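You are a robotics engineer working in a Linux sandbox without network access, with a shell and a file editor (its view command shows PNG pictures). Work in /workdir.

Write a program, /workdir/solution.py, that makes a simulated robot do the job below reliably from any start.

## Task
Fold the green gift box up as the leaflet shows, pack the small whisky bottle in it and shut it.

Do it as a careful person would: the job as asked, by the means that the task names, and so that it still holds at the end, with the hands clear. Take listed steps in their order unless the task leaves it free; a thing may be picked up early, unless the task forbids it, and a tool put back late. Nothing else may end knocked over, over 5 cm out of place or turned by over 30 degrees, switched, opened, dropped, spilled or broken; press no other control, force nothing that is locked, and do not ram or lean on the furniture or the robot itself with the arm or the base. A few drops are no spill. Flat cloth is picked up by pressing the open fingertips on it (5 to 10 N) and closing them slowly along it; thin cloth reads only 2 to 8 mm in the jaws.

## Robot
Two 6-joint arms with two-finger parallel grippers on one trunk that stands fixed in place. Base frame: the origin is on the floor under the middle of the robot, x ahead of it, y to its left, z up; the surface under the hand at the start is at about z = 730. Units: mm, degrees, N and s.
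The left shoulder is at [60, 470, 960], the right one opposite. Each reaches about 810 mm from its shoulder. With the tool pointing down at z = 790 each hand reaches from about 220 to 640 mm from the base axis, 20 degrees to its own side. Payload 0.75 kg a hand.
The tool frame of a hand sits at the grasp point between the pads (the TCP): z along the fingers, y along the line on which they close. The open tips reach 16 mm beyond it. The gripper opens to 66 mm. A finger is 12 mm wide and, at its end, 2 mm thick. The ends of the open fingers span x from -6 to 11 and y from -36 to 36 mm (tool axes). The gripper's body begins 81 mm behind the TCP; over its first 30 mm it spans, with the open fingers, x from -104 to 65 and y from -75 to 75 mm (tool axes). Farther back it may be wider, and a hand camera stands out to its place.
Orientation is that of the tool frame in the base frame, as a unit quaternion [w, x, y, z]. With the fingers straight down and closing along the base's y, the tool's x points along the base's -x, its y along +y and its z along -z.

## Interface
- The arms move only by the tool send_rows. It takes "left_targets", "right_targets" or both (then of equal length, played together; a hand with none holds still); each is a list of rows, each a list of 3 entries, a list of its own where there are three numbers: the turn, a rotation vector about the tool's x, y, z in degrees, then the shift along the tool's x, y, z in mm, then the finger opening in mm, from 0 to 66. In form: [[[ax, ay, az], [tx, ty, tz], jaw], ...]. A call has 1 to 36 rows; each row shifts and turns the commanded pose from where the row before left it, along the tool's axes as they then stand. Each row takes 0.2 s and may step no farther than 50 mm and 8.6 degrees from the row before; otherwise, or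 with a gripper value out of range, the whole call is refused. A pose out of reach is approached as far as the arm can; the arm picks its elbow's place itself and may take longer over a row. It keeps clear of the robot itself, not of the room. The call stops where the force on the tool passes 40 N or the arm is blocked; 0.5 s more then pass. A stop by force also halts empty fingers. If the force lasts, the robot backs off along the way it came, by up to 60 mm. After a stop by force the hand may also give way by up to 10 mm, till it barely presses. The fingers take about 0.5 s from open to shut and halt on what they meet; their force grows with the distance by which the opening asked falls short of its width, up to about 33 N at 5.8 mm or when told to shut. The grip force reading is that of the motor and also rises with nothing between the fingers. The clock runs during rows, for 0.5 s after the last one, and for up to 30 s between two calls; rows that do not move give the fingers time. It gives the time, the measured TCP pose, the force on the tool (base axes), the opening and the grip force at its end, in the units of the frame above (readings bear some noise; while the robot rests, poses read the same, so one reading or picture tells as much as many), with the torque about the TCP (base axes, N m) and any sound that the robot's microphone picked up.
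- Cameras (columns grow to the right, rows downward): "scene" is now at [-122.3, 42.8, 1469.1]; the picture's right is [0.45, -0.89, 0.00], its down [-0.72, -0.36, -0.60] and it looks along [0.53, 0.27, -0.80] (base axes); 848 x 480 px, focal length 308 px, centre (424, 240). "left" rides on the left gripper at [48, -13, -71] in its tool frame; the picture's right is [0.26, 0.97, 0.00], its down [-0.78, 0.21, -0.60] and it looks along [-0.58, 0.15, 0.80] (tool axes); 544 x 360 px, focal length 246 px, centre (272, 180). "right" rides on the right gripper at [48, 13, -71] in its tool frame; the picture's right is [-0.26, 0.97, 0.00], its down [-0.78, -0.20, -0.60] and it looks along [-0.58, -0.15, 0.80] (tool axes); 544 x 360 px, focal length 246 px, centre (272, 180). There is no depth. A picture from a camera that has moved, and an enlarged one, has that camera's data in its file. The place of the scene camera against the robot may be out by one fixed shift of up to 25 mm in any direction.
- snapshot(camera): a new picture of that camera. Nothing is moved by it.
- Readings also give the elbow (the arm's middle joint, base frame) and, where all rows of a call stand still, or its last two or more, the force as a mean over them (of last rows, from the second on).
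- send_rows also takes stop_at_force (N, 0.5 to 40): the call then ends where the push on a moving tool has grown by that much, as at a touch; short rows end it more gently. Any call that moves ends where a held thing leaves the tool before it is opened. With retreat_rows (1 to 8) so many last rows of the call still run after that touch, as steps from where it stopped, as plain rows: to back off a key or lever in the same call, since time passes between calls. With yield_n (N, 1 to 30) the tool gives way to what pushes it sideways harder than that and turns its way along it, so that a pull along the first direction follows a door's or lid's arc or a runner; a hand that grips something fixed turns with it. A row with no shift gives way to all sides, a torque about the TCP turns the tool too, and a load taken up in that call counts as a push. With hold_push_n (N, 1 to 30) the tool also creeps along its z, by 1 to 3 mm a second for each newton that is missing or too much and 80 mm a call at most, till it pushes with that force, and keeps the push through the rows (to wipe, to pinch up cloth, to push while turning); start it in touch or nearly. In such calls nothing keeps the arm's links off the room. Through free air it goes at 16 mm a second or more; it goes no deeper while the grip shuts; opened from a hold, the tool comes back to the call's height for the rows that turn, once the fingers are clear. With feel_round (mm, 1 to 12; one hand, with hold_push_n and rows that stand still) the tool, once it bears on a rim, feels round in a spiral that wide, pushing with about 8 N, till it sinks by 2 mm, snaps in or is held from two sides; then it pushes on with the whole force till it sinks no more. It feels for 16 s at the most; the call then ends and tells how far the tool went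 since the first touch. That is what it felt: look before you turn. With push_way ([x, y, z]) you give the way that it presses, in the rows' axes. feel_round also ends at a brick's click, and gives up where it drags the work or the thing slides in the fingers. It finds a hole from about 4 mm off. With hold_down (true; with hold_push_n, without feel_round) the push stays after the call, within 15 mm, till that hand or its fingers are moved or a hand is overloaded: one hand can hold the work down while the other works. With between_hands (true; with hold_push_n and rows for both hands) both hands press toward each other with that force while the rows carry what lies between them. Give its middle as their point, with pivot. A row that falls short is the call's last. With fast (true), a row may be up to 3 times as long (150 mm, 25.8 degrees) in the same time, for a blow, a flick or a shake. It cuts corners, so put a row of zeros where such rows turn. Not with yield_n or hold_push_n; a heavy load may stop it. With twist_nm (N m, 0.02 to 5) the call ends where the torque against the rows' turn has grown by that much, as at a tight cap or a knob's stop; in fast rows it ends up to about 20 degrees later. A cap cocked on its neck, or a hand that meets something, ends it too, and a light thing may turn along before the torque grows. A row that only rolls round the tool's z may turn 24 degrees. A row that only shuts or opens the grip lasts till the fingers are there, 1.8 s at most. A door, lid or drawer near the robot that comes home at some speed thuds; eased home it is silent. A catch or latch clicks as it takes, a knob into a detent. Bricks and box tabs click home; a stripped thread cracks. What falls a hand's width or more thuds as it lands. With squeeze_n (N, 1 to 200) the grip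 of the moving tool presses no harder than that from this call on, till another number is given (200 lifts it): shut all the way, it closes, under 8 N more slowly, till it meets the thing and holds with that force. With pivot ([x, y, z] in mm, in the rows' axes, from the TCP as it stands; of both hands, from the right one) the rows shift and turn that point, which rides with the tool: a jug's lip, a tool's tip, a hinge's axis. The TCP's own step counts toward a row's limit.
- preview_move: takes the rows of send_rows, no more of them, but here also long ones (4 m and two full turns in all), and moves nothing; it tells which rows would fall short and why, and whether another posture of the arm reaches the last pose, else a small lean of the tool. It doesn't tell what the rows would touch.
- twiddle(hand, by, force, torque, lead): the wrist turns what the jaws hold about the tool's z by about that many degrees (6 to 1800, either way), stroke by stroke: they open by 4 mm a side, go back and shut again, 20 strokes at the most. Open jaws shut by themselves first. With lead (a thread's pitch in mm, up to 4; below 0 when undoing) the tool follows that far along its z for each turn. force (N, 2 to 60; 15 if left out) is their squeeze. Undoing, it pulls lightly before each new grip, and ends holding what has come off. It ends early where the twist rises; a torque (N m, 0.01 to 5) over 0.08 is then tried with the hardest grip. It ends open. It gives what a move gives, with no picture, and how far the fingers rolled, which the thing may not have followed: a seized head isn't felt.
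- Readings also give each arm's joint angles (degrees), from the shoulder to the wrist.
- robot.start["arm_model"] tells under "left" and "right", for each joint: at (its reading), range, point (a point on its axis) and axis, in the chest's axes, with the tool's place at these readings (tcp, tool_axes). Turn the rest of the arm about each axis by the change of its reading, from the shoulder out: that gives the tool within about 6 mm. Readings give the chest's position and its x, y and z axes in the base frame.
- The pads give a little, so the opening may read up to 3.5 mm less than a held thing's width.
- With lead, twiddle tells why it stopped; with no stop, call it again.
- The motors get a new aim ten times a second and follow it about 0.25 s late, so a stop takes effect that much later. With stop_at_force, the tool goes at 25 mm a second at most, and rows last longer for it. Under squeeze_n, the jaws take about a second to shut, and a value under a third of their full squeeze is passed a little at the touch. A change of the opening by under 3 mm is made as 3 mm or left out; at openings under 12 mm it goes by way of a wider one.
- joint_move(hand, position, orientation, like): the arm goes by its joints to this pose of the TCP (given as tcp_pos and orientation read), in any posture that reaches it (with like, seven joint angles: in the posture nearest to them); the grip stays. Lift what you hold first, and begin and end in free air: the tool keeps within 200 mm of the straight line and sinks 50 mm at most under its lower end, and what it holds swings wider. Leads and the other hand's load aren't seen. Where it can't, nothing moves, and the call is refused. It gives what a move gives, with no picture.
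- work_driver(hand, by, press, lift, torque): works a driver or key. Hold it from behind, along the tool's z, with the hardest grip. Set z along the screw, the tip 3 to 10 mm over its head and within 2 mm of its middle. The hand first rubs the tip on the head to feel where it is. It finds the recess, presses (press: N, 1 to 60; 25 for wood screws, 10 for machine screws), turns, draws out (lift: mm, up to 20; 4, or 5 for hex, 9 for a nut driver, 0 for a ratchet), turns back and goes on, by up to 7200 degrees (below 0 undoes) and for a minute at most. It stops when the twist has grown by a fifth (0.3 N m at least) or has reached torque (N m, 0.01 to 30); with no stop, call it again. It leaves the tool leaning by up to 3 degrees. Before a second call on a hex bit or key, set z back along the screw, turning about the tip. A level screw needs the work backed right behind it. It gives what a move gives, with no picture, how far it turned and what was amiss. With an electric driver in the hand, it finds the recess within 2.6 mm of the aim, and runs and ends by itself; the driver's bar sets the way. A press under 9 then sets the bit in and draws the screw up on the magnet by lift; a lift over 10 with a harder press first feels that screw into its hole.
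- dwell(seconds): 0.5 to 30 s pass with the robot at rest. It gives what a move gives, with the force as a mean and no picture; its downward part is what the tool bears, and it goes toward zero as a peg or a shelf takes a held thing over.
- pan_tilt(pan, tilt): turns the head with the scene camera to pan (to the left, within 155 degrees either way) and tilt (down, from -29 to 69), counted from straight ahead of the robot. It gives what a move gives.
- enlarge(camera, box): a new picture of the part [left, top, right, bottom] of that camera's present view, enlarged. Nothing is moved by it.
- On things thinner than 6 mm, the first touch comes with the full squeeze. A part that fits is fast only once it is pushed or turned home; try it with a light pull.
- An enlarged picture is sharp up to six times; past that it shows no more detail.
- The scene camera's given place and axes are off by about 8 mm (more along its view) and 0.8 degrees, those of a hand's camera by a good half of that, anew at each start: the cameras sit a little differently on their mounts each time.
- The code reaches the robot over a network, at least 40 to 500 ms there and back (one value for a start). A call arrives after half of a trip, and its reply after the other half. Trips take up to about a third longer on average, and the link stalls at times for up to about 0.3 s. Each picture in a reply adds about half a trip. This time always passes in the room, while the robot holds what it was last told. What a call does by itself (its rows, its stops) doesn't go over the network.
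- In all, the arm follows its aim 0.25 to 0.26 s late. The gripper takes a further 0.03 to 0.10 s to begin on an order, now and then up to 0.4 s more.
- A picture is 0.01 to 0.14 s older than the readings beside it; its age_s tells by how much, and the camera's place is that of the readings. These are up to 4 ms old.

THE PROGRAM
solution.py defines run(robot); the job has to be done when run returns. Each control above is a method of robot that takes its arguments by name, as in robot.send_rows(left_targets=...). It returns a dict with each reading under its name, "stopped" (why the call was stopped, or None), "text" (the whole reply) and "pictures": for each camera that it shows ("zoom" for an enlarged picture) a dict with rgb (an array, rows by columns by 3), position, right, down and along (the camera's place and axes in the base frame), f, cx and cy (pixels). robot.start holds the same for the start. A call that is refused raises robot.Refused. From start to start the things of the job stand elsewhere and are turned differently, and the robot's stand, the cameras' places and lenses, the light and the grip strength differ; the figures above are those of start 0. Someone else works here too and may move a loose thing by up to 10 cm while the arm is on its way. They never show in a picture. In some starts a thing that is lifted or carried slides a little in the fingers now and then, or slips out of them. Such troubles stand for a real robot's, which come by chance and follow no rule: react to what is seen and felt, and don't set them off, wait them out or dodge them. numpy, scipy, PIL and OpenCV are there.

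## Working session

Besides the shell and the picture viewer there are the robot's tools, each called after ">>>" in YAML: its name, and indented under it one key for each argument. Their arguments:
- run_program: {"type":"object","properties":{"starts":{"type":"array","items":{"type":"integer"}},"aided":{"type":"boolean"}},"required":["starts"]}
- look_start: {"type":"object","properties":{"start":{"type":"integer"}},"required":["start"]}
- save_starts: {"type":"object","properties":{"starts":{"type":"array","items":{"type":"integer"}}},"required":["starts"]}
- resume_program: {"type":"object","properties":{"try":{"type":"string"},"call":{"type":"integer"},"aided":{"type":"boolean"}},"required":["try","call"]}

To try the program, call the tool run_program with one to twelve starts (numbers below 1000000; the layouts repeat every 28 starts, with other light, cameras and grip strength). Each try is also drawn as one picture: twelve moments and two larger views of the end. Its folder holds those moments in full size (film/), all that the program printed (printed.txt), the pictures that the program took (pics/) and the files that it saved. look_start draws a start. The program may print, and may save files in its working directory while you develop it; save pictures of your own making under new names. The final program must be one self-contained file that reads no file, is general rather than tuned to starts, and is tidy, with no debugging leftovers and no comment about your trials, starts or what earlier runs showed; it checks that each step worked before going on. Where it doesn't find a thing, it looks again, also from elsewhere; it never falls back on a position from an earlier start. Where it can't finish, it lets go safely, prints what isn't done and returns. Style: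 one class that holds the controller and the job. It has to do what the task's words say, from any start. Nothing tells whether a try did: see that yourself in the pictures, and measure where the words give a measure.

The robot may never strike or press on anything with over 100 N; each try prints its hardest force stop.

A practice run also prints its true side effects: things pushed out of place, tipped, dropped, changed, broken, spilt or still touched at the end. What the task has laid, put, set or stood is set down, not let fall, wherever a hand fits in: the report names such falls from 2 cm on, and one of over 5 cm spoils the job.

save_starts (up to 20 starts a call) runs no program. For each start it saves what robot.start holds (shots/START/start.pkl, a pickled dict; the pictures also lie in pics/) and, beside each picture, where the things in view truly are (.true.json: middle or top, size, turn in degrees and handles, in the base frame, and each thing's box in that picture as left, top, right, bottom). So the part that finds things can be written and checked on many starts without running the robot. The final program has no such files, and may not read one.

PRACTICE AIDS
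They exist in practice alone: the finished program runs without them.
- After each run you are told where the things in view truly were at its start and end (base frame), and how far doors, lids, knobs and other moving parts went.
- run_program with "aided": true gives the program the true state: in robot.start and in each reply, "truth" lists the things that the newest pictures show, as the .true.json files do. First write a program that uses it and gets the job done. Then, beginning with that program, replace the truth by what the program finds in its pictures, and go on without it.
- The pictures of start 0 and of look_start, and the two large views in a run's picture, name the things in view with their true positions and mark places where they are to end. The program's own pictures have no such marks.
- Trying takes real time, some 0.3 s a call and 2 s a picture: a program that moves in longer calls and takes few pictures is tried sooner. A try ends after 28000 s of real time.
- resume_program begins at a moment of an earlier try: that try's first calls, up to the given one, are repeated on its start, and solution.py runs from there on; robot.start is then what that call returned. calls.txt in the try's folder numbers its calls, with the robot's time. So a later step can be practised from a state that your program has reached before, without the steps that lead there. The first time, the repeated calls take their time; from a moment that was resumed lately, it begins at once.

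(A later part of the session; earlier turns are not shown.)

>>> run_program:
  starts: [29,30,32,33,34,36,37,38,39,41,44,35]
  aided: true

```text
start 29: the program ran to its end; ended at 1135 s after 476 calls; force stops 0; side effects: none; picture: runs/061_start29/film.png
truly, at the start (base frame, mm): green gift box middle [388.0, -128.0, 731.0], turned -101.0 degrees; small whisky bottle middle [384.0, 184.0, 796.0], turned 12.0 degrees; green gift box inside top [392.0, -128.0, 732.0], turned -101.0 degrees; green gift box right outer wall middle [367.0, -227.0, 731.0], turned to -0.0 degrees (shut 90.0, open 0.0); green gift box right wall top middle [363.0, -250.0, 731.0], turned to 0.0 degrees (shut 90.0, open 0.0); green gift box right inner wall middle [358.0, -273.0, 731.0], turned to 0.0 degrees (shut 90.0, open 0.0); green gift box right front ear middle [299.0, -211.0, 731.0], turned to -0.0 degrees (shut 90.0, open 0.0); green gift box right back ear middle [437.0, -239.0, 731.0], turned to 0.0 degrees (shut 90.0, open 0.0); green gift box front wall middle [318.0, -113.0, 731.0], turned to 0.0 degrees (shut 90.0, open 0.0); green gift box back wall middle [458.0, -142.0, 731.0], turned to -0.0 degrees (shut 90.0, open 0.0); green gift box left inner wall middle [417.0, 18.0, 731.0], turned to 0.0 degrees (shut 90.0, open 0.0); green gift box left front ear middle [339.0, -16.0, 731.0], turned to -0.0 degrees (shut 90.0, open 0.0); green gift box left wall top middle [413.0, -5.0, 731.0], turned to 0.0 degrees (shut 90.0, open 0.0); green gift box right lid wing middle [513.0, -242.0, 731.0], turned to 0.0 degrees (shut 90.0, open 0.0); green gift box left outer wall middle [408.0, -28.0, 731.0], turned to -0.0 degrees (shut 90.0, open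 0.0); green gift box lid middle [528.0, -156.0, 731.0], turned to -0.0 degrees (shut 90.0, open 0.0)
truly, at the end (base frame, mm): green gift box inside top [384.0, 10.0, 732.0], turned -89.0 degrees; end post middle [446.0, 355.0, 753.0], turned 90.0 degrees; green gift box left wall top middle [378.0, 89.0, 773.0], turned to 88.8 degrees (shut 90.0, open 0.0); green gift box left outer wall middle [378.0, 91.0, 752.0], turned to 89.3 degrees (shut 90.0, open 0.0); green gift box right wall top middle [382.0, -69.0, 773.0], turned to 94.6 degrees (shut 90.0, open 0.0); green gift box left inner wall middle [378.0, 86.0, 753.0], turned to 90.2 degrees (shut 90.0, open 0.0); green gift box left lid wing middle [376.0, 82.0, 756.0], turned to 91.6 degrees (shut 90.0, open 0.0); brass finial middle [263.0, 380.0, 743.0], turned 90.0 degrees; green gift box right outer wall middle [382.0, -71.0, 752.0], turned to 89.4 degrees (shut 90.0, open 0.0); green gift box right inner wall middle [382.0, -66.0, 752.0], turned to 84.4 degrees (shut 90.0, open 0.0); green gift box right lid wing middle [380.0, -62.0, 756.0], turned to 93.0 degrees (shut 90.0, open 0.0); end post middle [446.0, 435.0, 753.0], turned 90.0 degrees; brass finial middle [263.0, 450.0, 743.0], turned 90.0 degrees; green gift box lid middle [380.0, 10.0, 771.0], turned to 90.9 degrees (shut 90.0, open 0.0); green gift box front wall middle [329.0, 9.0, 752.0], turned to 89.1 degrees (shut 90.0, open 0.0); green gift box tuck flap middle [331.0, 9.0, 751.0], turned to 88.5 degrees (shut 90.0, open 0.0)
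truly, parts that move: green gift box right outer wall turns from 90 (shut) to 0 (open) degrees: -0 at the start, -0.7 to 89.7 on the way, 89.4 at the end; green gift box right wall top turns from 90 (shut) to 0 (open) degrees: 0 at the start, -1.7 to 99.7 on the way, 94.6 at the end; green gift box right inner wall turns from 90 (shut) to 0 (open) degrees: 0 at the start, -1.6 to 107.3 on the way, 84.4 at the end; green gift box right front ear turns from 90 (shut) to 0 (open) degrees: -0 at the start, -73.9 to 161.9 on the way, 89.4 at the end; green gift box right back ear turns from 90 (shut) to 0 (open) degrees: 0 at the start, -76.2 to 162 on the way, 89.4 at the end; green gift box front wall turns from 90 (shut) to 0 (open) degrees: 0 at the start, 0 to 162.4 on the way, 89.1 at the end; green gift box back wall turns from 90 (shut) to 0 (open) degrees: -0 at the start, -0 to 167 on the way, 91.5 at the end; green gift box left inner wall turns from 90 (shut) to 0 (open) degrees: 0 at the start, 0 to 106.9 on the way, 90.2 at the end

start 30: the program ran to its end; ended at 985 s after 489 calls; force stops 0; side effects: none; picture: runs/061_start30/film.png
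truly, at the start (base frame, mm): green gift box middle [421.0, -174.0, 731.0], turned -109.0 degrees; small whisky bottle middle [451.0, 124.0, 796.0], turned 140.0 degrees; green gift box inside top [424.0, -175.0, 732.0], turned -109.0 degrees; green gift box left front ear middle [387.0, -57.0, 731.0], turned to -0.0 degrees (shut 90.0, open 0.0); green gift box left inner wall middle [469.0, -34.0, 731.0], turned to 0.0 degrees (shut 90.0, open 0.0); green gift box right back ear middle [455.0, -291.0, 731.0], turned to 0.0 degrees (shut 90.0, open 0.0); green gift box left wall top middle [461.0, -56.0, 731.0], turned to 0.0 degrees (shut 90.0, open 0.0); green gift box right inner wall middle [373.0, -314.0, 731.0], turned to 0.0 degrees (shut 90.0, open 0.0); green gift box right wall top middle [380.0, -293.0, 731.0], turned to 0.0 degrees (shut 90.0, open 0.0); green gift box right lid wing middle [530.0, -304.0, 731.0], turned to 0.0 degrees (shut 90.0, open 0.0); green gift box right outer wall middle [388.0, -270.0, 731.0], turned to -0.0 degrees (shut 90.0, open 0.0); green gift box left outer wall middle [454.0, -78.0, 731.0], turned to -0.0 degrees (shut 90.0, open 0.0); green gift box back wall middle [489.0, -197.0, 731.0], turned to -0.0 degrees (shut 90.0, open 0.0); green gift box right front ear middle [322.0, -246.0, 731.0], turned to -0.0 degrees (shut 90.0, open 0.0); green gift box lid middle [556.0, -220.0, 731.0], turned to -0.0 degrees (shut 90.0, open 0.0); green gift box front wall middle [353.0, -151.0, 731.0], turned to 0.0 degrees (shut 90.0, open 0.0)
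truly, at the end (base frame, mm): green gift box inside top [387.0, -7.0, 732.0], turned -87.0 degrees; brass finial middle [313.0, 330.0, 743.0], turned 90.0 degrees; end post middle [496.0, 305.0, 753.0], turned 90.0 degrees; green gift box right wall top middle [387.0, -86.0, 773.0], turned to 95.3 degrees (shut 90.0, open 0.0); green gift box left wall top middle [379.0, 71.0, 773.0], turned to 89.3 degrees (shut 90.0, open 0.0); brass finial middle [313.0, 400.0, 743.0], turned 90.0 degrees; green gift box right outer wall middle [388.0, -88.0, 752.0], turned to 89.4 degrees (shut 90.0, open 0.0); green gift box right lid wing middle [385.0, -79.0, 756.0], turned to 91.7 degrees (shut 90.0, open 0.0); green gift box right inner wall middle [387.0, -83.0, 752.0], turned to 83.7 degrees (shut 90.0, open 0.0); end post middle [496.0, 385.0, 753.0], turned 90.0 degrees; green gift box left outer wall middle [379.0, 73.0, 752.0], turned to 89.3 degrees (shut 90.0, open 0.0); green gift box left inner wall middle [379.0, 68.0, 753.0], turned to 89.7 degrees (shut 90.0, open 0.0); green gift box left lid wing middle [377.0, 65.0, 756.0], turned to 90.5 degrees (shut 90.0, open 0.0); green gift box lid middle [383.0, -7.0, 771.0], turned to 91.2 degrees (shut 90.0, open 0.0); green gift box front wall middle [332.0, -10.0, 752.0], turned to 89.3 degrees (shut 90.0, open 0.0); green gift box tuck flap middle [334.0, -10.0, 751.0], turned to 88.2 degrees (shut 90.0, open 0.0)
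truly, parts that move: green gift box left front ear turns from 90 (shut) to 0 (open) degrees: -0 at the start, -75.7 to 159.6 on the way, 89.4 at the end; green gift box left inner wall turns from 90 (shut) to 0 (open) degrees: 0 at the start, 0 to 107.9 on the way, 89.7 at the end; green gift box right back ear turns from 90 (shut) to 0 (open) degrees: 0 at the start, -70.8 to 161.4 on the way, 89.4 at the end; green gift box left wall top turns from 90 (shut) to 0 (open) degrees: 0 at the start, -0.4 to 102.8 on the way, 89.3 at the end; green gift box right inner wall turns from 90 (shut) to 0 (open) degrees: 0 at the start, -1.5 to 107.9 on the way, 83.7 at the end; green gift box right wall top turns from 90 (shut) to 0 (open) degrees: 0 at the start, -1.6 to 100.9 on the way, 95.3 at the end; green gift box right lid wing turns from 90 (shut) to 0 (open) degrees: 0 at the start, -0.6 to 172 on the way, 91.7 at the end; green gift box right outer wall turns from 90 (shut) to 0 (open) degrees: -0 at the start, -0.6 to 90.1 on the way, 89.4 at the end

start 32: the program ran to its end; ended at 1106 s after 454 calls; force stops 0; side effects: none; picture: runs/061_start32/film.png
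truly, at the start (base frame, mm): green gift box middle [329.0, -105.0, 731.0], turned -72.0 degrees; small whisky bottle middle [407.0, 124.0, 796.0], turned -108.0 degrees; green gift box inside top [333.0, -104.0, 732.0], turned -72.0 degrees; green gift box right inner wall middle [376.0, -245.0, 731.0], turned to 0.0 degrees (shut 90.0, open 0.0); green gift box right wall top middle [369.0, -224.0, 731.0], turned to 0.0 degrees (shut 90.0, open 0.0); green gift box right back ear middle [428.0, -178.0, 731.0], turned to 0.0 degrees (shut 90.0, open 0.0); green gift box right outer wall middle [361.0, -202.0, 731.0], turned to -0.0 degrees (shut 90.0, open 0.0); green gift box right front ear middle [294.0, -222.0, 731.0], turned to -0.0 degrees (shut 90.0, open 0.0); green gift box right lid wing middle [495.0, -142.0, 731.0], turned to 0.0 degrees (shut 90.0, open 0.0); green gift box back wall middle [398.0, -82.0, 731.0], turned to -0.0 degrees (shut 90.0, open 0.0); green gift box left inner wall middle [283.0, 36.0, 731.0], turned to 0.0 degrees (shut 90.0, open 0.0); green gift box left wall top middle [290.0, 14.0, 731.0], turned to 0.0 degrees (shut 90.0, open 0.0); green gift box left outer wall middle [297.0, -8.0, 731.0], turned to -0.0 degrees (shut 90.0, open 0.0); green gift box lid middle [465.0, -60.0, 731.0], turned to -0.0 degrees (shut 90.0, open 0.0); green gift box front wall middle [261.0, -127.0, 731.0], turned to 0.0 degrees (shut 90.0, open 0.0); green gift box left back ear middle [365.0, 12.0, 731.0], turned to 0.0 degrees (shut 90.0, open 0.0)
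truly, at the end (base frame, mm): green gift box middle [380.0, -10.0, 731.0], turned -91.0 degrees; green gift box inside top [384.0, -10.0, 732.0], turned -91.0 degrees; end post middle [446.0, 305.0, 753.0], turned 90.0 degrees; green gift box right wall top middle [378.0, -89.0, 773.0], turned to 91.8 degrees (shut 90.0, open 0.0); end post middle [446.0, 385.0, 753.0], turned 90.0 degrees; brass finial middle [263.0, 330.0, 743.0], turned 90.0 degrees; green gift box right outer wall middle [378.0, -91.0, 752.0], turned to 89.3 degrees (shut 90.0, open 0.0); green gift box left wall top middle [382.0, 68.0, 773.0], turned to 89.3 degrees (shut 90.0, open 0.0); green gift box right inner wall middle [378.0, -86.0, 752.0], turned to 87.2 degrees (shut 90.0, open 0.0); green gift box right lid wing middle [377.0, -82.0, 756.0], turned to 93.9 degrees (shut 90.0, open 0.0); green gift box left outer wall middle [382.0, 71.0, 752.0], turned to 89.3 degrees (shut 90.0, open 0.0); brass finial middle [263.0, 400.0, 743.0], turned 90.0 degrees; green gift box left inner wall middle [382.0, 66.0, 753.0], turned to 89.7 degrees (shut 90.0, open 0.0); green gift box left lid wing middle [380.0, 62.0, 756.0], turned to 90.5 degrees (shut 90.0, open 0.0); green gift box lid middle [380.0, -10.0, 771.0], turned to 91.1 degrees (shut 90.0, open 0.0); green gift box front wall middle [329.0, -9.0, 752.0], turned to 89.3 degrees (shut 90.0, open 0.0)
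truly, parts that move: green gift box right inner wall turns from 90 (shut) to 0 (open) degrees: 0 at the start, -0.1 to 107.8 on the way, 87.2 at the end; green gift box right wall top turns from 90 (shut) to 0 (open) degrees: 0 at the start, -0.2 to 103.1 on the way, 91.8 at the end; green gift box right back ear turns from 90 (shut) to 0 (open) degrees: 0 at the start, -60.4 to 163.5 on the way, 89.4 at the end; green gift box right outer wall turns from 90 (shut) to 0 (open) degrees: -0 at the start, -0.7 to 90.6 on the way, 89.3 at the end; green gift box right front ear turns from 90 (shut) to 0 (open) degrees: -0 at the start, -76.5 to 159.2 on the way, 89.4 at the end; green gift box right lid wing turns from 90 (shut) to 0 (open) degrees: 0 at the start, -0.6 to 172 on the way, 93.9 at the end; green gift box back wall turns from 90 (shut) to 0 (open) degrees: -0 at the start, -0.1 to 162.5 on the way, 91.3 at the end; green gift box left inner wall turns from 90 (shut) to 0 (open) degrees: 0 at the start, 0 to 108.5 on the way, 89.7 at the end

start 33: the program ran to its end; ended at 1051 s after 475 calls; force stops 0; side effects: none; picture: runs/061_start33/film.png
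truly, at the start (base frame, mm): green gift box middle [358.0, -151.0, 731.0], turned -101.0 degrees; small whisky bottle middle [374.0, 157.0, 796.0], turned 89.0 degrees; green gift box inside top [362.0, -152.0, 732.0], turned -101.0 degrees; green gift box right back ear middle [409.0, -262.0, 731.0], turned to 0.0 degrees (shut 90.0, open 0.0); green gift box right lid wing middle [485.0, -264.0, 731.0], turned to 0.0 degrees (shut 90.0, open 0.0); green gift box right wall top middle [335.0, -274.0, 731.0], turned to 0.0 degrees (shut 90.0, open 0.0); green gift box right outer wall middle [339.0, -251.0, 731.0], turned to -0.0 degrees (shut 90.0, open 0.0); green gift box right inner wall middle [331.0, -296.0, 731.0], turned to 0.0 degrees (shut 90.0, open 0.0); green gift box back wall middle [429.0, -164.0, 731.0], turned to -0.0 degrees (shut 90.0, open 0.0); green gift box lid middle [499.0, -178.0, 731.0], turned to -0.0 degrees (shut 90.0, open 0.0); green gift box tuck flap middle [565.0, -191.0, 731.0], turned to -0.0 degrees (shut 90.0, open 0.0); green gift box right front ear middle [271.0, -236.0, 731.0], turned to -0.0 degrees (shut 90.0, open 0.0); folded red t-shirt middle [402.0, -514.0, 759.0], turned -89.0 degrees; folded red t-shirt middle [419.0, -509.0, 739.0], turned -91.0 degrees; green gift box left lid wing middle [518.0, -92.0, 731.0], turned to 0.0 degrees (shut 90.0, open 0.0); green gift box front wall middle [288.0, -138.0, 731.0], turned to 0.0 degrees (shut 90.0, open 0.0)
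truly, at the end (base frame, mm): green gift box inside top [385.0, -2.0, 732.0], turned -88.0 degrees; end post middle [446.0, 355.0, 753.0], turned 90.0 degrees; green gift box right wall top middle [383.0, -81.0, 773.0], turned to 96.2 degrees (shut 90.0, open 0.0); green gift box left wall top middle [379.0, 77.0, 773.0], turned to 87.9 degrees (shut 90.0, open 0.0); green gift box right outer wall middle [383.0, -83.0, 752.0], turned to 89.4 degrees (shut 90.0, open 0.0); brass finial middle [263.0, 380.0, 743.0], turned 90.0 degrees; green gift box right lid wing middle [381.0, -75.0, 756.0], turned to 90.5 degrees (shut 90.0, open 0.0); green gift box right inner wall middle [383.0, -78.0, 752.0], turned to 83.1 degrees (shut 90.0, open 0.0); green gift box left outer wall middle [379.0, 79.0, 752.0], turned to 89.3 degrees (shut 90.0, open 0.0); green gift box left inner wall middle [379.0, 74.0, 753.0], turned to 91.1 degrees (shut 90.0, open 0.0); green gift box left lid wing middle [377.0, 70.0, 756.0], turned to 90.7 degrees (shut 90.0, open 0.0); end post middle [446.0, 435.0, 753.0], turned 90.0 degrees; brass finial middle [263.0, 450.0, 743.0], turned 90.0 degrees; green gift box lid middle [381.0, -2.0, 771.0], turned to 90.8 degrees (shut 90.0, open 0.0); green gift box front wall middle [330.0, -4.0, 752.0], turned to 88.9 degrees (shut 90.0, open 0.0); green gift box tuck flap middle [332.0, -4.0, 751.0], turned to 88.7 degrees (shut 90.0, open 0.0)
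truly, parts that move: green gift box right back ear turns from 90 (shut) to 0 (open) degrees: 0 at the start, -81.3 to 165 on the way, 89.4 at the end; green gift box right lid wing turns from 90 (shut) to 0 (open) degrees: 0 at the start, 0 to 172 on the way, 90.5 at the end; green gift box right wall top turns from 90 (shut) to 0 (open) degrees: 0 at the start, -0.7 to 102.6 on the way, 96.2 at the end; green gift box right outer wall turns from 90 (shut) to 0 (open) degrees: -0 at the start, -1 to 90.5 on the way, 89.4 at the end; green gift box right inner wall turns from 90 (shut) to 0 (open) degrees: 0 at the start, -0.6 to 108.2 on the way, 83.1 at the end; green gift box back wall turns from 90 (shut) to 0 (open) degrees: -0 at the start, -0 to 167.6 on the way, 91.6 at the end; green gift box lid turns from 90 (shut) to 0 (open) degrees: -0 at the start, -70.2 to 90.8 on the way, 90.8 at the end; green gift box tuck flap turns from 90 (shut) to 0 (open) degrees: -0 at the start, -0 to 122.7 on the way, 88.7 at the end

start 34: the program ran to its end; ended at 1001 s after 519 calls; force stops 0; side effects: none; picture: runs/061_start34/film.png
truly, at the start (base frame, mm): green gift box middle [323.0, -31.0, 731.0], turned 147.0 degrees; small whisky bottle middle [423.0, 132.0, 796.0], turned 97.0 degrees; green gift box inside top [321.0, -34.0, 732.0], turned 147.0 degrees; green gift box right front ear middle [278.0, 83.0, 731.0], turned to -0.0 degrees (shut 90.0, open 0.0); green gift box front wall middle [362.0, 29.0, 731.0], turned to 0.0 degrees (shut 90.0, open 0.0); end post middle [446.0, 355.0, 753.0], turned 90.0 degrees; green gift box right outer wall middle [238.0, 25.0, 731.0], turned to -0.0 degrees (shut 90.0, open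 0.0); green gift box left front ear middle [445.0, -27.0, 731.0], turned to -0.0 degrees (shut 90.0, open 0.0); green gift box right inner wall middle [199.0, 50.0, 731.0], turned to -0.0 degrees (shut 90.0, open 0.0); green gift box left back ear middle [368.0, -145.0, 731.0], turned to 0.0 degrees (shut 90.0, open 0.0); green gift box back wall middle [283.0, -91.0, 731.0], turned to -0.0 degrees (shut 90.0, open 0.0); green gift box left lid wing middle [316.0, -200.0, 731.0], turned to 0.0 degrees (shut 90.0, open 0.0); green gift box lid middle [244.0, -150.0, 731.0], turned to -0.0 degrees (shut 90.0, open 0.0); green gift box left outer wall middle [408.0, -87.0, 731.0], turned to -0.0 degrees (shut 90.0, open 0.0); green gift box left wall top middle [428.0, -100.0, 731.0], turned to -0.0 degrees (shut 90.0, open 0.0); brass finial middle [263.0, 380.0, 743.0], turned 90.0 degrees
truly, at the end (base frame, mm): green gift box inside top [381.0, -1.0, 732.0], turned -87.0 degrees; end post middle [446.0, 355.0, 753.0], turned 90.0 degrees; green gift box right wall top middle [382.0, -80.0, 773.0], turned to 94.0 degrees (shut 90.0, open 0.0); green gift box left wall top middle [373.0, 78.0, 773.0], turned to 87.6 degrees (shut 90.0, open 0.0); brass finial middle [263.0, 380.0, 743.0], turned 90.0 degrees; green gift box right outer wall middle [382.0, -82.0, 752.0], turned to 89.4 degrees (shut 90.0, open 0.0); green gift box left outer wall middle [373.0, 80.0, 752.0], turned to 89.3 degrees (shut 90.0, open 0.0); green gift box right lid wing middle [379.0, -73.0, 756.0], turned to 89.8 degrees (shut 90.0, open 0.0); green gift box right inner wall middle [381.0, -77.0, 752.0], turned to 85.0 degrees (shut 90.0, open 0.0); green gift box left inner wall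 middle [373.0, 75.0, 753.0], turned to 91.4 degrees (shut 90.0, open 0.0); green gift box left lid wing middle [371.0, 71.0, 756.0], turned to 90.1 degrees (shut 90.0, open 0.0); end post middle [446.0, 435.0, 753.0], turned 90.0 degrees; brass finial middle [263.0, 450.0, 743.0], turned 90.0 degrees; green gift box lid middle [377.0, -1.0, 771.0], turned to 91.0 degrees (shut 90.0, open 0.0); green gift box front wall middle [326.0, -4.0, 752.0], turned to 89.2 degrees (shut 90.0, open 0.0); green gift box tuck flap middle [328.0, -4.0, 751.0], turned to 88.3 degrees (shut 90.0, open 0.0)
truly, parts that move: green gift box right front ear turns from 90 (shut) to 0 (open) degrees: -0 at the start, -74.7 to 162.5 on the way, 89.4 at the end; green gift box front wall turns from 90 (shut) to 0 (open) degrees: 0 at the start, 0 to 163 on the way, 89.2 at the end; green gift box right outer wall turns from 90 (shut) to 0 (open) degrees: -0 at the start, -1.1 to 90.5 on the way, 89.4 at the end; green gift box left front ear turns from 90 (shut) to 0 (open) degrees: -0 at the start, -74.7 to 161.4 on the way, 89.4 at the end; green gift box right inner wall turns from 90 (shut) to 0 (open) degrees: -0 at the start, -0.8 to 107.3 on the way, 85 at the end; green gift box left back ear turns from 90 (shut) to 0 (open) degrees: 0 at the start, -74.6 to 163.4 on the way, 89.4 at the end; green gift box back wall turns from 90 (shut) to 0 (open) degrees: -0 at the start, -0.1 to 166.1 on the way, 91.3 at the end; green gift box left lid wing turns from 90 (shut) to 0 (open) degrees: 0 at the start, 0 to 170.7 on the way, 90.1 at the end

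start 36: the program ran to its end; ended at 1187 s after 494 calls; force stops 0; side effects: none; picture: runs/061_start36/film.png
truly, at the start (base frame, mm): green gift box middle [353.0, -3.0, 731.0], turned 168.0 degrees; small whisky bottle middle [360.0, 205.0, 796.0], turned 161.0 degrees; green gift box inside top [352.0, -7.0, 732.0], turned 168.0 degrees; green gift box lid middle [323.0, -142.0, 731.0], turned to -0.0 degrees (shut 90.0, open 0.0); green gift box back wall middle [338.0, -73.0, 731.0], turned to -0.0 degrees (shut 90.0, open 0.0); green gift box left lid wing middle [407.0, -164.0, 731.0], turned to 0.0 degrees (shut 90.0, open 0.0); green gift box tuck flap middle [308.0, -208.0, 731.0], turned to -0.0 degrees (shut 90.0, open 0.0); end post middle [446.0, 405.0, 753.0], turned 90.0 degrees; green gift box left back ear middle [436.0, -93.0, 731.0], turned to 0.0 degrees (shut 90.0, open 0.0); green gift box right lid wing middle [237.0, -126.0, 731.0], turned to 0.0 degrees (shut 90.0, open 0.0); green gift box right back ear middle [241.0, -50.0, 731.0], turned to 0.0 degrees (shut 90.0, open 0.0); green gift box left outer wall middle [453.0, -25.0, 731.0], turned to -0.0 degrees (shut 90.0, open 0.0); green gift box right outer wall middle [254.0, 19.0, 731.0], turned to -0.0 degrees (shut 90.0, open 0.0); green gift box left wall top middle [476.0, -30.0, 731.0], turned to 0.0 degrees (shut 90.0, open 0.0); green gift box front wall middle [369.0, 67.0, 731.0], turned to 0.0 degrees (shut 90.0, open 0.0); green gift box right wall top middle [231.0, 24.0, 731.0], turned to 0.0 degrees (shut 90.0, open 0.0)
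truly, at the end (base frame, mm): green gift box middle [357.0, 30.0, 731.0], turned -92.0 degrees; small whisky bottle middle [373.0, 24.0, 746.0], turned -179.0 degrees; green gift box inside top [361.0, 29.0, 732.0], turned -92.0 degrees; green gift box left lid wing middle [376.0, 102.0, 816.0], turned to 89.9 degrees (shut 90.0, open 0.0); green gift box left wall top middle [359.0, 108.0, 773.0], turned to 95.5 degrees (shut 90.0, open 0.0); green gift box tuck flap middle [353.0, 29.0, 866.0], turned to 68.9 degrees (shut 90.0, open 0.0); green gift box left outer wall middle [359.0, 111.0, 752.0], turned to 89.4 degrees (shut 90.0, open 0.0); green gift box right lid wing middle [372.0, -43.0, 816.0], turned to 91.5 degrees (shut 90.0, open 0.0); green gift box left inner wall middle [359.0, 105.0, 752.0], turned to 83.5 degrees (shut 90.0, open 0.0); end post middle [446.0, 405.0, 753.0], turned 90.0 degrees; green gift box lid middle [389.0, 29.0, 819.0], turned to 20.1 degrees (shut 90.0, open 0.0); green gift box right wall top middle [355.0, -49.0, 773.0], turned to 89.6 degrees (shut 90.0, open 0.0); green gift box right outer wall middle [355.0, -52.0, 752.0], turned to 89.3 degrees (shut 90.0, open 0.0); folded red t-shirt middle [402.0, -464.0, 759.0], turned -89.0 degrees; green gift box right inner wall middle [355.0, -46.0, 753.0], turned to 89.4 degrees (shut 90.0, open 0.0); brass finial middle [263.0, 430.0, 743.0], turned 90.0 degrees
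truly, parts that move: green gift box lid turns from 90 (shut) to 0 (open) degrees: -0 at the start, -67.8 to 51.3 on the way, 20.1 at the end; green gift box back wall turns from 90 (shut) to 0 (open) degrees: -0 at the start, -0.1 to 165.8 on the way, 91 at the end; green gift box left lid wing turns from 90 (shut) to 0 (open) degrees: 0 at the start, 0 to 165.9 on the way, 89.9 at the end; green gift box tuck flap turns from 90 (shut) to 0 (open) degrees: -0 at the start, -0 to 118.9 on the way, 68.9 at the end; green gift box left back ear turns from 90 (shut) to 0 (open) degrees: 0 at the start, -71.7 to 163.3 on the way, 89.4 at the end; green gift box right lid wing turns from 90 (shut) to 0 (open) degrees: 0 at the start, -1.1 to 172 on the way, 91.5 at the end; green gift box right back ear turns from 90 (shut) to 0 (open) degrees: 0 at the start, -71.7 to 159.8 on the way, 89.4 at the end; green gift box left outer wall turns from 90 (shut) to 0 (open) degrees: -0 at the start, -0.1 to 90.6 on the way, 89.4 at the end

start 37: the program ran to its end; ended at 1160 s after 478 calls; force stops 0; side effects: none; picture: runs/061_start37/film.png
truly, at the start (base frame, mm): green gift box middle [315.0, 14.0, 731.0], turned 29.0 degrees; small whisky bottle middle [399.0, 293.0, 796.0], turned 137.0 degrees; green gift box inside top [313.0, 17.0, 732.0], turned 29.0 degrees; green gift box front wall middle [350.0, -49.0, 731.0], turned to 0.0 degrees (shut 90.0, open 0.0); green gift box left front ear middle [262.0, -96.0, 731.0], turned to -0.0 degrees (shut 90.0, open 0.0); green gift box right front ear middle [436.0, 1.0, 731.0], turned to -0.0 degrees (shut 90.0, open 0.0); green gift box left outer wall middle [226.0, -36.0, 731.0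], turned to -0.0 degrees (shut 90.0, open 0.0); green gift box right outer wall middle [404.0, 64.0, 731.0], turned to -0.0 degrees (shut 90.0, open 0.0); green gift box back wall middle [279.0, 77.0, 731.0], turned to -0.0 degrees (shut 90.0, open 0.0); green gift box right wall top middle [424.0, 75.0, 731.0], turned to -0.0 degrees (shut 90.0, open 0.0); end post middle [446.0, 455.0, 753.0], turned 90.0 degrees; green gift box right inner wall middle [444.0, 86.0, 731.0], turned to -0.0 degrees (shut 90.0, open 0.0); green gift box right back ear middle [367.0, 124.0, 731.0], turned to 0.0 degrees (shut 90.0, open 0.0); green gift box right lid wing middle [320.0, 184.0, 731.0], turned to 0.0 degrees (shut 90.0, open 0.0); brass finial middle [263.0, 480.0, 743.0], turned 90.0 degrees; green gift box lid middle [245.0, 139.0, 731.0], turned to -0.0 degrees (shut 90.0, open 0.0)
truly, at the end (base frame, mm): green gift box middle [382.0, 16.0, 731.0], turned -90.0 degrees; green gift box inside top [386.0, 16.0, 732.0], turned -90.0 degrees; green gift box left wall top middle [382.0, 95.0, 773.0], turned to 90.4 degrees (shut 90.0, open 0.0); folded red t-shirt middle [402.0, -414.0, 759.0], turned -89.0 degrees; green gift box left outer wall middle [382.0, 97.0, 752.0], turned to 89.3 degrees (shut 90.0, open 0.0); green gift box left lid wing middle [380.0, 88.0, 756.0], turned to 92.0 degrees (shut 90.0, open 0.0); green gift box left inner wall middle [382.0, 92.0, 753.0], turned to 88.6 degrees (shut 90.0, open 0.0); folded red t-shirt middle [419.0, -409.0, 739.0], turned -91.0 degrees; green gift box right wall top middle [383.0, -63.0, 773.0], turned to 89.2 degrees (shut 90.0, open 0.0); green gift box right outer wall middle [383.0, -65.0, 752.0], turned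 to 89.3 degrees (shut 90.0, open 0.0); green gift box right inner wall middle [383.0, -60.0, 753.0], turned to 89.8 degrees (shut 90.0, open 0.0); green gift box right lid wing middle [381.0, -56.0, 756.0], turned to 91.1 degrees (shut 90.0, open 0.0); end post middle [446.0, 455.0, 753.0], turned 90.0 degrees; green gift box lid middle [382.0, 16.0, 771.0], turned to 91.1 degrees (shut 90.0, open 0.0); green gift box front wall middle [331.0, 16.0, 752.0], turned to 89.3 degrees (shut 90.0, open 0.0); green gift box tuck flap middle [333.0, 16.0, 751.0], turned to 88.3 degrees (shut 90.0, open 0.0)
truly, parts that move: green gift box front wall turns from 90 (shut) to 0 (open) degrees: 0 at the start, 0 to 161.6 on the way, 89.3 at the end; green gift box left front ear turns from 90 (shut) to 0 (open) degrees: -0 at the start, -72.1 to 157.9 on the way, 89.4 at the end; green gift box right front ear turns from 90 (shut) to 0 (open) degrees: -0 at the start, -72.1 to 159.7 on the way, 89.4 at the end; green gift box left outer wall turns from 90 (shut) to 0 (open) degrees: -0 at the start, -0.1 to 90.5 on the way, 89.3 at the end; green gift box right outer wall turns from 90 (shut) to 0 (open) degrees: -0 at the start, -1.2 to 89.8 on the way, 89.3 at the end; green gift box back wall turns from 90 (shut) to 0 (open) degrees: -0 at the start, -0.1 to 167 on the way, 91.3 at the end; green gift box right wall top turns from 90 (shut) to 0 (open) degrees: -0 at the start, -1.5 to 101.6 on the way, 89.2 at the end; green gift box right inner wall turns from 90 (shut) to 0 (open) degrees: -0 at the start, -1.3 to 107.7 on the way, 89.8 at the end

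start 38: the program ran to its end; ended at 2087 s after 1194 calls; force stops 0; side effects: none; picture: runs/061_start38/film.png
truly, at the start (base frame, mm): green gift box middle [414.0, -186.0, 731.0], turned -112.0 degrees; small whisky bottle middle [459.0, 105.0, 796.0], turned 29.0 degrees; green gift box inside top [417.0, -188.0, 732.0], turned -112.0 degrees; green gift box right back ear middle [441.0, -306.0, 731.0], turned to 0.0 degrees (shut 90.0, open 0.0); green gift box right lid wing middle [515.0, -322.0, 731.0], turned to 0.0 degrees (shut 90.0, open 0.0); green gift box right inner wall middle [357.0, -323.0, 731.0], turned to 0.0 degrees (shut 90.0, open 0.0); green gift box right wall top middle [366.0, -302.0, 731.0], turned to 0.0 degrees (shut 90.0, open 0.0); green gift box right outer wall middle [375.0, -281.0, 731.0], turned to -0.0 degrees (shut 90.0, open 0.0); green gift box left front ear middle [386.0, -67.0, 731.0], turned to -0.0 degrees (shut 90.0, open 0.0); green gift box back wall middle [480.0, -214.0, 731.0], turned to -0.0 degrees (shut 90.0, open 0.0); green gift box left inner wall middle [470.0, -49.0, 731.0], turned to 0.0 degrees (shut 90.0, open 0.0); green gift box left wall top middle [461.0, -70.0, 731.0], turned to 0.0 degrees (shut 90.0, open 0.0); green gift box lid middle [546.0, -241.0, 731.0], turned to -0.0 degrees (shut 90.0, open 0.0); folded red t-shirt middle [452.0, -564.0, 759.0], turned -89.0 degrees; green gift box right front ear middle [310.0, -252.0, 731.0], turned to -0.0 degrees (shut 90.0, open 0.0); green gift box left outer wall middle [452.0, -92.0, 731.0], turned to -0.0 degrees (shut 90.0, open 0.0)
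truly, at the end (base frame, mm): green gift box inside top [391.0, -16.0, 732.0], turned -84.0 degrees; brass finial middle [313.0, 330.0, 743.0], turned 90.0 degrees; end post middle [496.0, 305.0, 753.0], turned 90.0 degrees; green gift box right wall top middle [395.0, -95.0, 773.0], turned to 95.9 degrees (shut 90.0, open 0.0); green gift box right outer wall middle [395.0, -97.0, 752.0], turned to 89.4 degrees (shut 90.0, open 0.0); green gift box right lid wing middle [393.0, -89.0, 756.0], turned to 88.4 degrees (shut 90.0, open 0.0); green gift box right inner wall middle [395.0, -92.0, 752.0], turned to 84.5 degrees (shut 90.0, open 0.0); green gift box left wall top middle [379.0, 62.0, 773.0], turned to 88.8 degrees (shut 90.0, open 0.0); brass finial middle [313.0, 400.0, 743.0], turned 90.0 degrees; end post middle [496.0, 385.0, 753.0], turned 90.0 degrees; green gift box left outer wall middle [379.0, 64.0, 752.0], turned to 89.3 degrees (shut 90.0, open 0.0); green gift box left inner wall middle [379.0, 59.0, 753.0], turned to 90.2 degrees (shut 90.0, open 0.0); green gift box left lid wing middle [378.0, 55.0, 756.0], turned to 90.0 degrees (shut 90.0, open 0.0); green gift box lid middle [388.0, -16.0, 771.0], turned to 91.5 degrees (shut 90.0, open 0.0); green gift box front wall middle [336.0, -22.0, 752.0], turned to 89.3 degrees (shut 90.0, open 0.0); green gift box tuck flap middle [338.0, -22.0, 751.0], turned to 87.8 degrees (shut 90.0, open 0.0)
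truly, parts that move: green gift box right back ear turns from 90 (shut) to 0 (open) degrees: 0 at the start, -73.7 to 164.9 on the way, 89.4 at the end; green gift box right lid wing turns from 90 (shut) to 0 (open) degrees: 0 at the start, 0 to 172 on the way, 88.4 at the end; green gift box right inner wall turns from 90 (shut) to 0 (open) degrees: 0 at the start, -0.2 to 107.4 on the way, 84.5 at the end; green gift box right wall top turns from 90 (shut) to 0 (open) degrees: 0 at the start, -0.3 to 100.6 on the way, 95.9 at the end; green gift box right outer wall turns from 90 (shut) to 0 (open) degrees: -0 at the start, -0.7 to 89.7 on the way, 89.4 at the end; green gift box left front ear turns from 90 (shut) to 0 (open) degrees: -0 at the start, -82 to 160.5 on the way, 89.4 at the end; green gift box back wall turns from 90 (shut) to 0 (open) degrees: -0 at the start, -0.1 to 166.1 on the way, 90.9 at the end; green gift box left inner wall turns from 90 (shut) to 0 (open) degrees: 0 at the start, 0 to 107 on the way, 90.2 at the end

start 39: the program ran to its end; ended at 911 s after 459 calls; force stops 0; side effects: none; picture: runs/061_start39/film.png
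truly, at the start (base frame, mm): green gift box middle [328.0, -4.0, 731.0], turned -115.0 degrees; small whisky bottle middle [357.0, 220.0, 796.0], turned -96.0 degrees; green gift box inside top [331.0, -5.0, 732.0], turned -115.0 degrees; green gift box right back ear middle [349.0, -124.0, 731.0], turned to 0.0 degrees (shut 90.0, open 0.0); green gift box right outer wall middle [284.0, -96.0, 731.0], turned to -0.0 degrees (shut 90.0, open 0.0); green gift box right wall top middle [275.0, -117.0, 731.0], turned to 0.0 degrees (shut 90.0, open 0.0); green gift box right inner wall middle [265.0, -137.0, 731.0], turned to 0.0 degrees (shut 90.0, open 0.0); green gift box back wall middle [393.0, -34.0, 731.0], turned to -0.0 degrees (shut 90.0, open 0.0); green gift box right lid wing middle [422.0, -145.0, 731.0], turned to 0.0 degrees (shut 90.0, open 0.0); green gift box lid middle [457.0, -64.0, 731.0], turned to -0.0 degrees (shut 90.0, open 0.0); green gift box right front ear middle [222.0, -64.0, 731.0], turned to -0.0 degrees (shut 90.0, open 0.0); green gift box front wall middle [263.0, 27.0, 731.0], turned to 0.0 degrees (shut 90.0, open 0.0); green gift box tuck flap middle [518.0, -93.0, 731.0], turned to -0.0 degrees (shut 90.0, open 0.0); green gift box left front ear middle [307.0, 117.0, 731.0], turned to -0.0 degrees (shut 90.0, open 0.0); green gift box left back ear middle [434.0, 57.0, 731.0], turned to 0.0 degrees (shut 90.0, open 0.0); green gift box left outer wall middle [371.0, 89.0, 731.0], turned to -0.0 degrees (shut 90.0, open 0.0)
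truly, at the end (base frame, mm): green gift box inside top [395.0, 19.0, 732.0], turned -86.0 degrees; green gift box left wall top middle [387.0, 98.0, 773.0], turned to 92.8 degrees (shut 90.0, open 0.0); green gift box left outer wall middle [386.0, 100.0, 752.0], turned to 89.3 degrees (shut 90.0, open 0.0); end post middle [446.0, 405.0, 753.0], turned 90.0 degrees; green gift box left lid wing middle [385.0, 91.0, 756.0], turned to 89.3 degrees (shut 90.0, open 0.0); green gift box left inner wall middle [387.0, 95.0, 752.0], turned to 86.2 degrees (shut 90.0, open 0.0); green gift box right wall top middle [396.0, -60.0, 773.0], turned to 89.1 degrees (shut 90.0, open 0.0); green gift box right outer wall middle [397.0, -62.0, 752.0], turned to 89.3 degrees (shut 90.0, open 0.0); green gift box right lid wing middle [394.0, -54.0, 756.0], turned to 89.2 degrees (shut 90.0, open 0.0); green gift box right inner wall middle [396.0, -57.0, 753.0], turned to 89.9 degrees (shut 90.0, open 0.0); folded red t-shirt middle [402.0, -464.0, 759.0], turned -89.0 degrees; brass finial middle [263.0, 430.0, 743.0], turned 90.0 degrees; folded red t-shirt middle [419.0, -459.0, 739.0], turned -91.0 degrees; green gift box lid middle [392.0, 19.0, 771.0], turned to 90.9 degrees (shut 90.0, open 0.0); end post middle [446.0, 485.0, 753.0], turned 90.0 degrees; green gift box front wall middle [340.0, 16.0, 752.0], turned to 89.0 degrees (shut 90.0, open 0.0)
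truly, parts that move: green gift box right back ear turns from 90 (shut) to 0 (open) degrees: 0 at the start, -69.4 to 161 on the way, 89.4 at the end; green gift box right outer wall turns from 90 (shut) to 0 (open) degrees: -0 at the start, -0 to 90.2 on the way, 89.3 at the end; green gift box right wall top turns from 90 (shut) to 0 (open) degrees: 0 at the start, -1.2 to 101.4 on the way, 89.1 at the end; green gift box right inner wall turns from 90 (shut) to 0 (open) degrees: 0 at the start, -1 to 108.4 on the way, 89.9 at the end; green gift box back wall turns from 90 (shut) to 0 (open) degrees: -0 at the start, -0 to 165.5 on the way, 91.5 at the end; green gift box right lid wing turns from 90 (shut) to 0 (open) degrees: 0 at the start, -1.1 to 172 on the way, 89.2 at the end; green gift box lid turns from 90 (shut) to 0 (open) degrees: -0 at the start, -70 to 90.9 on the way, 90.9 at the end; green gift box right front ear turns from 90 (shut) to 0 (open) degrees: -0 at the start, -73.2 to 162.7 on the way, 89.4 at the end

start 41: the program ran to its end; ended at 1104 s after 501 calls; force stops 0; side effects: none; picture: runs/061_start41/film.png
truly, at the start (base frame, mm): green gift box middle [378.0, -26.0, 731.0], turned 146.0 degrees; small whisky bottle middle [433.0, 203.0, 796.0], turned -125.0 degrees; green gift box inside top [376.0, -29.0, 732.0], turned 146.0 degrees; green gift box lid middle [298.0, -144.0, 731.0], turned to -0.0 degrees (shut 90.0, open 0.0); green gift box back wall middle [338.0, -86.0, 731.0], turned to -0.0 degrees (shut 90.0, open 0.0); green gift box left lid wing middle [369.0, -195.0, 731.0], turned to 0.0 degrees (shut 90.0, open 0.0); green gift box tuck flap middle [260.0, -200.0, 731.0],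 turned to -0.0 degrees (shut 90.0, open 0.0); green gift box left back ear middle [422.0, -140.0, 731.0], turned to 0.0 degrees (shut 90.0, open 0.0); green gift box right front ear middle [335.0, 89.0, 731.0], turned to -0.0 degrees (shut 90.0, open 0.0); green gift box right lid wing middle [224.0, -98.0, 731.0], turned to 0.0 degrees (shut 90.0, open 0.0); green gift box right inner wall middle [255.0, 57.0, 731.0], turned to 0.0 degrees (shut 90.0, open 0.0); green gift box right back ear middle [256.0, -28.0, 731.0], turned to 0.0 degrees (shut 90.0, open 0.0); green gift box right wall top middle [274.0, 44.0, 731.0], turned to 0.0 degrees (shut 90.0, open 0.0); green gift box right outer wall middle [294.0, 31.0, 731.0], turned to -0.0 degrees (shut 90.0, open 0.0); green gift box left outer wall middle [463.0, -83.0, 731.0], turned to -0.0 degrees (shut 90.0, open 0.0); green gift box left wall top middle [482.0, -96.0, 731.0], turned to -0.0 degrees (shut 90.0, open 0.0)
truly, at the end (base frame, mm): green gift box inside top [385.0, 19.0, 732.0], turned -88.0 degrees; green gift box left wall top middle [379.0, 97.0, 773.0], turned to 90.7 degrees (shut 90.0, open 0.0); green gift box left outer wall middle [379.0, 100.0, 752.0], turned to 89.3 degrees (shut 90.0, open 0.0); green gift box left inner wall middle [379.0, 94.0, 753.0], turned to 88.3 degrees (shut 90.0, open 0.0); green gift box left lid wing middle [377.0, 90.0, 756.0], turned to 92.9 degrees (shut 90.0, open 0.0); green gift box right wall top middle [384.0, -60.0, 773.0], turned to 89.3 degrees (shut 90.0, open 0.0); green gift box right outer wall middle [384.0, -63.0, 752.0], turned to 89.3 degrees (shut 90.0, open 0.0); brass finial middle [313.0, 430.0, 743.0], turned 90.0 degrees;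 end post middle [496.0, 405.0, 753.0], turned 90.0 degrees; green gift box right inner wall middle [384.0, -57.0, 753.0], turned to 89.7 degrees (shut 90.0, open 0.0); green gift box right lid wing middle [382.0, -54.0, 756.0], turned to 90.9 degrees (shut 90.0, open 0.0); folded red t-shirt middle [452.0, -464.0, 759.0], turned -89.0 degrees; green gift box lid middle [381.0, 19.0, 771.0], turned to 91.1 degrees (shut 90.0, open 0.0); folded red t-shirt middle [469.0, -459.0, 739.0], turned -91.0 degrees; green gift box front wall middle [330.0, 17.0, 752.0], turned to 89.3 degrees (shut 90.0, open 0.0); green gift box tuck flap middle [332.0, 17.0, 751.0], turned to 88.3 degrees (shut 90.0, open 0.0)
truly, parts that move: green gift box lid turns from 90 (shut) to 0 (open) degrees: -0 at the start, -67.5 to 91.1 on the way, 91.1 at the end; green gift box back wall turns from 90 (shut) to 0 (open) degrees: -0 at the start, -0.1 to 166.5 on the way, 91.3 at the end; green gift box left lid wing turns from 90 (shut) to 0 (open) degrees: 0 at the start, 0 to 172 on the way, 92.9 at the end; green gift box tuck flap turns from 90 (shut) to 0 (open) degrees: -0 at the start, -0 to 120.1 on the way, 88.3 at the end; green gift box left back ear turns from 90 (shut) to 0 (open) degrees: 0 at the start, -76.1 to 161.4 on the way, 89.4 at the end; green gift box right front ear turns from 90 (shut) to 0 (open) degrees: -0 at the start, -76.5 to 160.2 on the way, 89.4 at the end; green gift box right lid wing turns from 90 (shut) to 0 (open) degrees: 0 at the start, -1.1 to 172 on the way, 90.9 at the end; green gift box right inner wall turns from 90 (shut) to 0 (open) degrees: 0 at the start, 0 to 108.4 on the way, 89.7 at the end

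start 44: the program ran to its end; ended at 1088 s after 468 calls; force stops 0; side effects: none; picture: runs/061_start44/film.png
truly, at the start (base frame, mm): green gift box middle [386.0, -105.0, 731.0], turned -133.0 degrees; small whisky bottle middle [476.0, 121.0, 796.0], turned -13.0 degrees; green gift box inside top [388.0, -107.0, 732.0], turned -133.0 degrees; green gift box right back ear middle [368.0, -226.0, 731.0], turned to 0.0 degrees (shut 90.0, open 0.0); green gift box right lid wing middle [431.0, -268.0, 731.0], turned to 0.0 degrees (shut 90.0, open 0.0); green gift box lid middle [489.0, -203.0, 731.0], turned to -0.0 degrees (shut 90.0, open 0.0); green gift box back wall middle [438.0, -154.0, 731.0], turned to -0.0 degrees (shut 90.0, open 0.0); green gift box right outer wall middle [315.0, -179.0, 731.0], turned to -0.0 degrees (shut 90.0, open 0.0); green gift box right wall top middle [299.0, -196.0, 731.0], turned to 0.0 degrees (shut 90.0, open 0.0); green gift box right inner wall middle [284.0, -212.0, 731.0], turned to 0.0 degrees (shut 90.0, open 0.0); green gift box tuck flap middle [538.0, -250.0, 731.0], turned to -0.0 degrees (shut 90.0, open 0.0); green gift box right front ear middle [266.0, -129.0, 731.0], turned to -0.0 degrees (shut 90.0, open 0.0); green gift box front wall middle [334.0, -55.0, 731.0], turned to 0.0 degrees (shut 90.0, open 0.0); green gift box left front ear middle [403.0, 16.0, 731.0], turned to -0.0 degrees (shut 90.0, open 0.0); green gift box left lid wing middle [551.0, -141.0, 731.0], turned to 0.0 degrees (shut 90.0, open 0.0); green gift box left back ear middle [505.0, -81.0, 731.0], turned to 0.0 degrees (shut 90.0, open 0.0)
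truly, at the end (base frame, mm): green gift box middle [379.0, -4.0, 731.0], turned -88.0 degrees; green gift box inside top [383.0, -4.0, 732.0], turned -88.0 degrees; brass finial middle [313.0, 330.0, 743.0], turned 90.0 degrees; end post middle [496.0, 305.0, 753.0], turned 90.0 degrees; green gift box right wall top middle [382.0, -83.0, 773.0], turned to 90.5 degrees (shut 90.0, open 0.0); green gift box left wall top middle [376.0, 74.0, 773.0], turned to 88.0 degrees (shut 90.0, open 0.0); green gift box right outer wall middle [383.0, -85.0, 752.0], turned to 89.3 degrees (shut 90.0, open 0.0); brass finial middle [313.0, 400.0, 743.0], turned 90.0 degrees; green gift box right lid wing middle [380.0, -77.0, 757.0], turned to 89.9 degrees (shut 90.0, open 0.0); green gift box right inner wall middle [382.0, -80.0, 753.0], turned to 88.5 degrees (shut 90.0, open 0.0); green gift box left outer wall middle [376.0, 77.0, 752.0], turned to 89.3 degrees (shut 90.0, open 0.0); end post middle [496.0, 385.0, 753.0], turned 90.0 degrees; green gift box left lid wing middle [374.0, 68.0, 757.0], turned to 90.5 degrees (shut 90.0, open 0.0); green gift box left inner wall middle [376.0, 72.0, 753.0], turned to 91.0 degrees (shut 90.0, open 0.0); green gift box lid middle [379.0, -4.0, 772.0], turned to 89.8 degrees (shut 90.0, open 0.0); green gift box tuck flap middle [330.0, -7.0, 752.0], turned to 89.6 degrees (shut 90.0, open 0.0)
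truly, parts that move: green gift box right back ear turns from 90 (shut) to 0 (open) degrees: 0 at the start, -74.5 to 164 on the way, 89.4 at the end; green gift box right lid wing turns from 90 (shut) to 0 (open) degrees: 0 at the start, -1.1 to 171.6 on the way, 89.9 at the end; green gift box lid turns from 90 (shut) to 0 (open) degrees: -0 at the start, -68.7 to 89.8 on the way, 89.8 at the end; green gift box back wall turns from 90 (shut) to 0 (open) degrees: -0 at the start, -0 to 166.1 on the way, 91.6 at the end; green gift box right outer wall turns from 90 (shut) to 0 (open) degrees: -0 at the start, -0.9 to 90.1 on the way, 89.3 at the end; green gift box right wall top turns from 90 (shut) to 0 (open) degrees: 0 at the start, -0.4 to 97.5 on the way, 90.5 at the end; green gift box right inner wall turns from 90 (shut) to 0 (open) degrees: 0 at the start, -0.3 to 107.8 on the way, 88.5 at the end; green gift box tuck flap turns from 90 (shut) to 0 (open) degrees: -0 at the start, -0 to 125.3 on the way, 89.6 at the end

start 35: the program ran to its end; ended at 972 s after 495 calls; force stops 0; side effects: none; picture: runs/061_start35/film.png
truly, at the start (base frame, mm): green gift box middle [394.0, -163.0, 731.0], turned -25.0 degrees; small whisky bottle middle [400.0, 105.0, 796.0], turned 4.0 degrees; green gift box inside top [395.0, -159.0, 732.0], turned -25.0 degrees; green gift box front wall middle [364.0, -228.0, 731.0], turned to 0.0 degrees (shut 90.0, open 0.0); green gift box right front ear middle [455.0, -268.0, 731.0], turned to -0.0 degrees (shut 90.0, open 0.0); green gift box right outer wall middle [486.0, -205.0, 731.0], turned to -0.0 degrees (shut 90.0, open 0.0); green gift box right wall top middle [507.0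, -215.0, 731.0], turned to 0.0 degrees (shut 90.0, open 0.0); green gift box left front ear middle [273.0, -184.0, 731.0], turned to -0.0 degrees (shut 90.0, open 0.0); green gift box left lid wing middle [375.0, 6.0, 731.0], turned to 0.0 degrees (shut 90.0, open 0.0); green gift box right inner wall middle [528.0, -225.0, 731.0], turned to 0.0 degrees (shut 90.0, open 0.0); green gift box left outer wall middle [301.0, -120.0, 731.0], turned to -0.0 degrees (shut 90.0, open 0.0); green gift box back wall middle [424.0, -97.0, 731.0], turned to -0.0 degrees (shut 90.0, open 0.0); green gift box right back ear middle [514.0, -141.0, 731.0], turned to 0.0 degrees (shut 90.0, open 0.0); green gift box left wall top middle [280.0, -110.0, 731.0], turned to 0.0 degrees (shut 90.0, open 0.0); green gift box left back ear middle [333.0, -57.0, 731.0], turned to 0.0 degrees (shut 90.0, open 0.0); green gift box tuck flap middle [482.0, 29.0, 731.0], turned to -0.0 degrees (shut 90.0, open 0.0)
truly, at the end (base frame, mm): green gift box inside top [397.0, -7.0, 732.0], turned -90.0 degrees; brass finial middle [313.0, 280.0, 743.0], turned 90.0 degrees; end post middle [496.0, 255.0, 753.0], turned 90.0 degrees; brass finial middle [313.0, 350.0, 743.0], turned 90.0 degrees; end post middle [496.0, 335.0, 753.0], turned 90.0 degrees; green gift box right wall top middle [393.0, -86.0, 773.0], turned to 93.2 degrees (shut 90.0, open 0.0); green gift box left wall top middle [392.0, 71.0, 773.0], turned to 88.2 degrees (shut 90.0, open 0.0); green gift box right outer wall middle [393.0, -88.0, 752.0], turned to 89.3 degrees (shut 90.0, open 0.0); green gift box right lid wing middle [391.0, -80.0, 756.0], turned to 89.8 degrees (shut 90.0, open 0.0); green gift box right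 inner wall middle [393.0, -83.0, 752.0], turned to 85.8 degrees (shut 90.0, open 0.0); green gift box left outer wall middle [392.0, 74.0, 752.0], turned to 89.3 degrees (shut 90.0, open 0.0); green gift box left inner wall middle [392.0, 69.0, 753.0], turned to 90.8 degrees (shut 90.0, open 0.0); green gift box left lid wing middle [390.0, 65.0, 756.0], turned to 91.8 degrees (shut 90.0, open 0.0); green gift box lid middle [393.0, -7.0, 771.0], turned to 91.0 degrees (shut 90.0, open 0.0); green gift box front wall middle [341.0, -8.0, 752.0], turned to 89.2 degrees (shut 90.0, open 0.0); green gift box tuck flap middle [343.0, -8.0, 751.0], turned to 88.4 degrees (shut 90.0, open 0.0)
truly, parts that move: green gift box front wall turns from 90 (shut) to 0 (open) degrees: 0 at the start, 0 to 163.3 on the way, 89.2 at the end; green gift box right front ear turns from 90 (shut) to 0 (open) degrees: -0 at the start, -75.3 to 161.3 on the way, 89.4 at the end; green gift box right outer wall turns from 90 (shut) to 0 (open) degrees: -0 at the start, -0.1 to 90.5 on the way, 89.3 at the end; green gift box right wall top turns from 90 (shut) to 0 (open) degrees: 0 at the start, -0.8 to 103 on the way, 93.2 at the end; green gift box left front ear turns from 90 (shut) to 0 (open) degrees: -0 at the start, -75.3 to 159 on the way, 89.4 at the end; green gift box left lid wing turns from 90 (shut) to 0 (open) degrees: 0 at the start, 0 to 170.6 on the way, 91.8 at the end; green gift box right inner wall turns from 90 (shut) to 0 (open) degrees: 0 at the start, -0.7 to 107.5 on the way, 85.8 at the end; green gift box left outer wall turns from 90 (shut) to 0 (open) degrees: -0 at the start, -0.1 to 90.5 on the way, 89.3 at the end
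```

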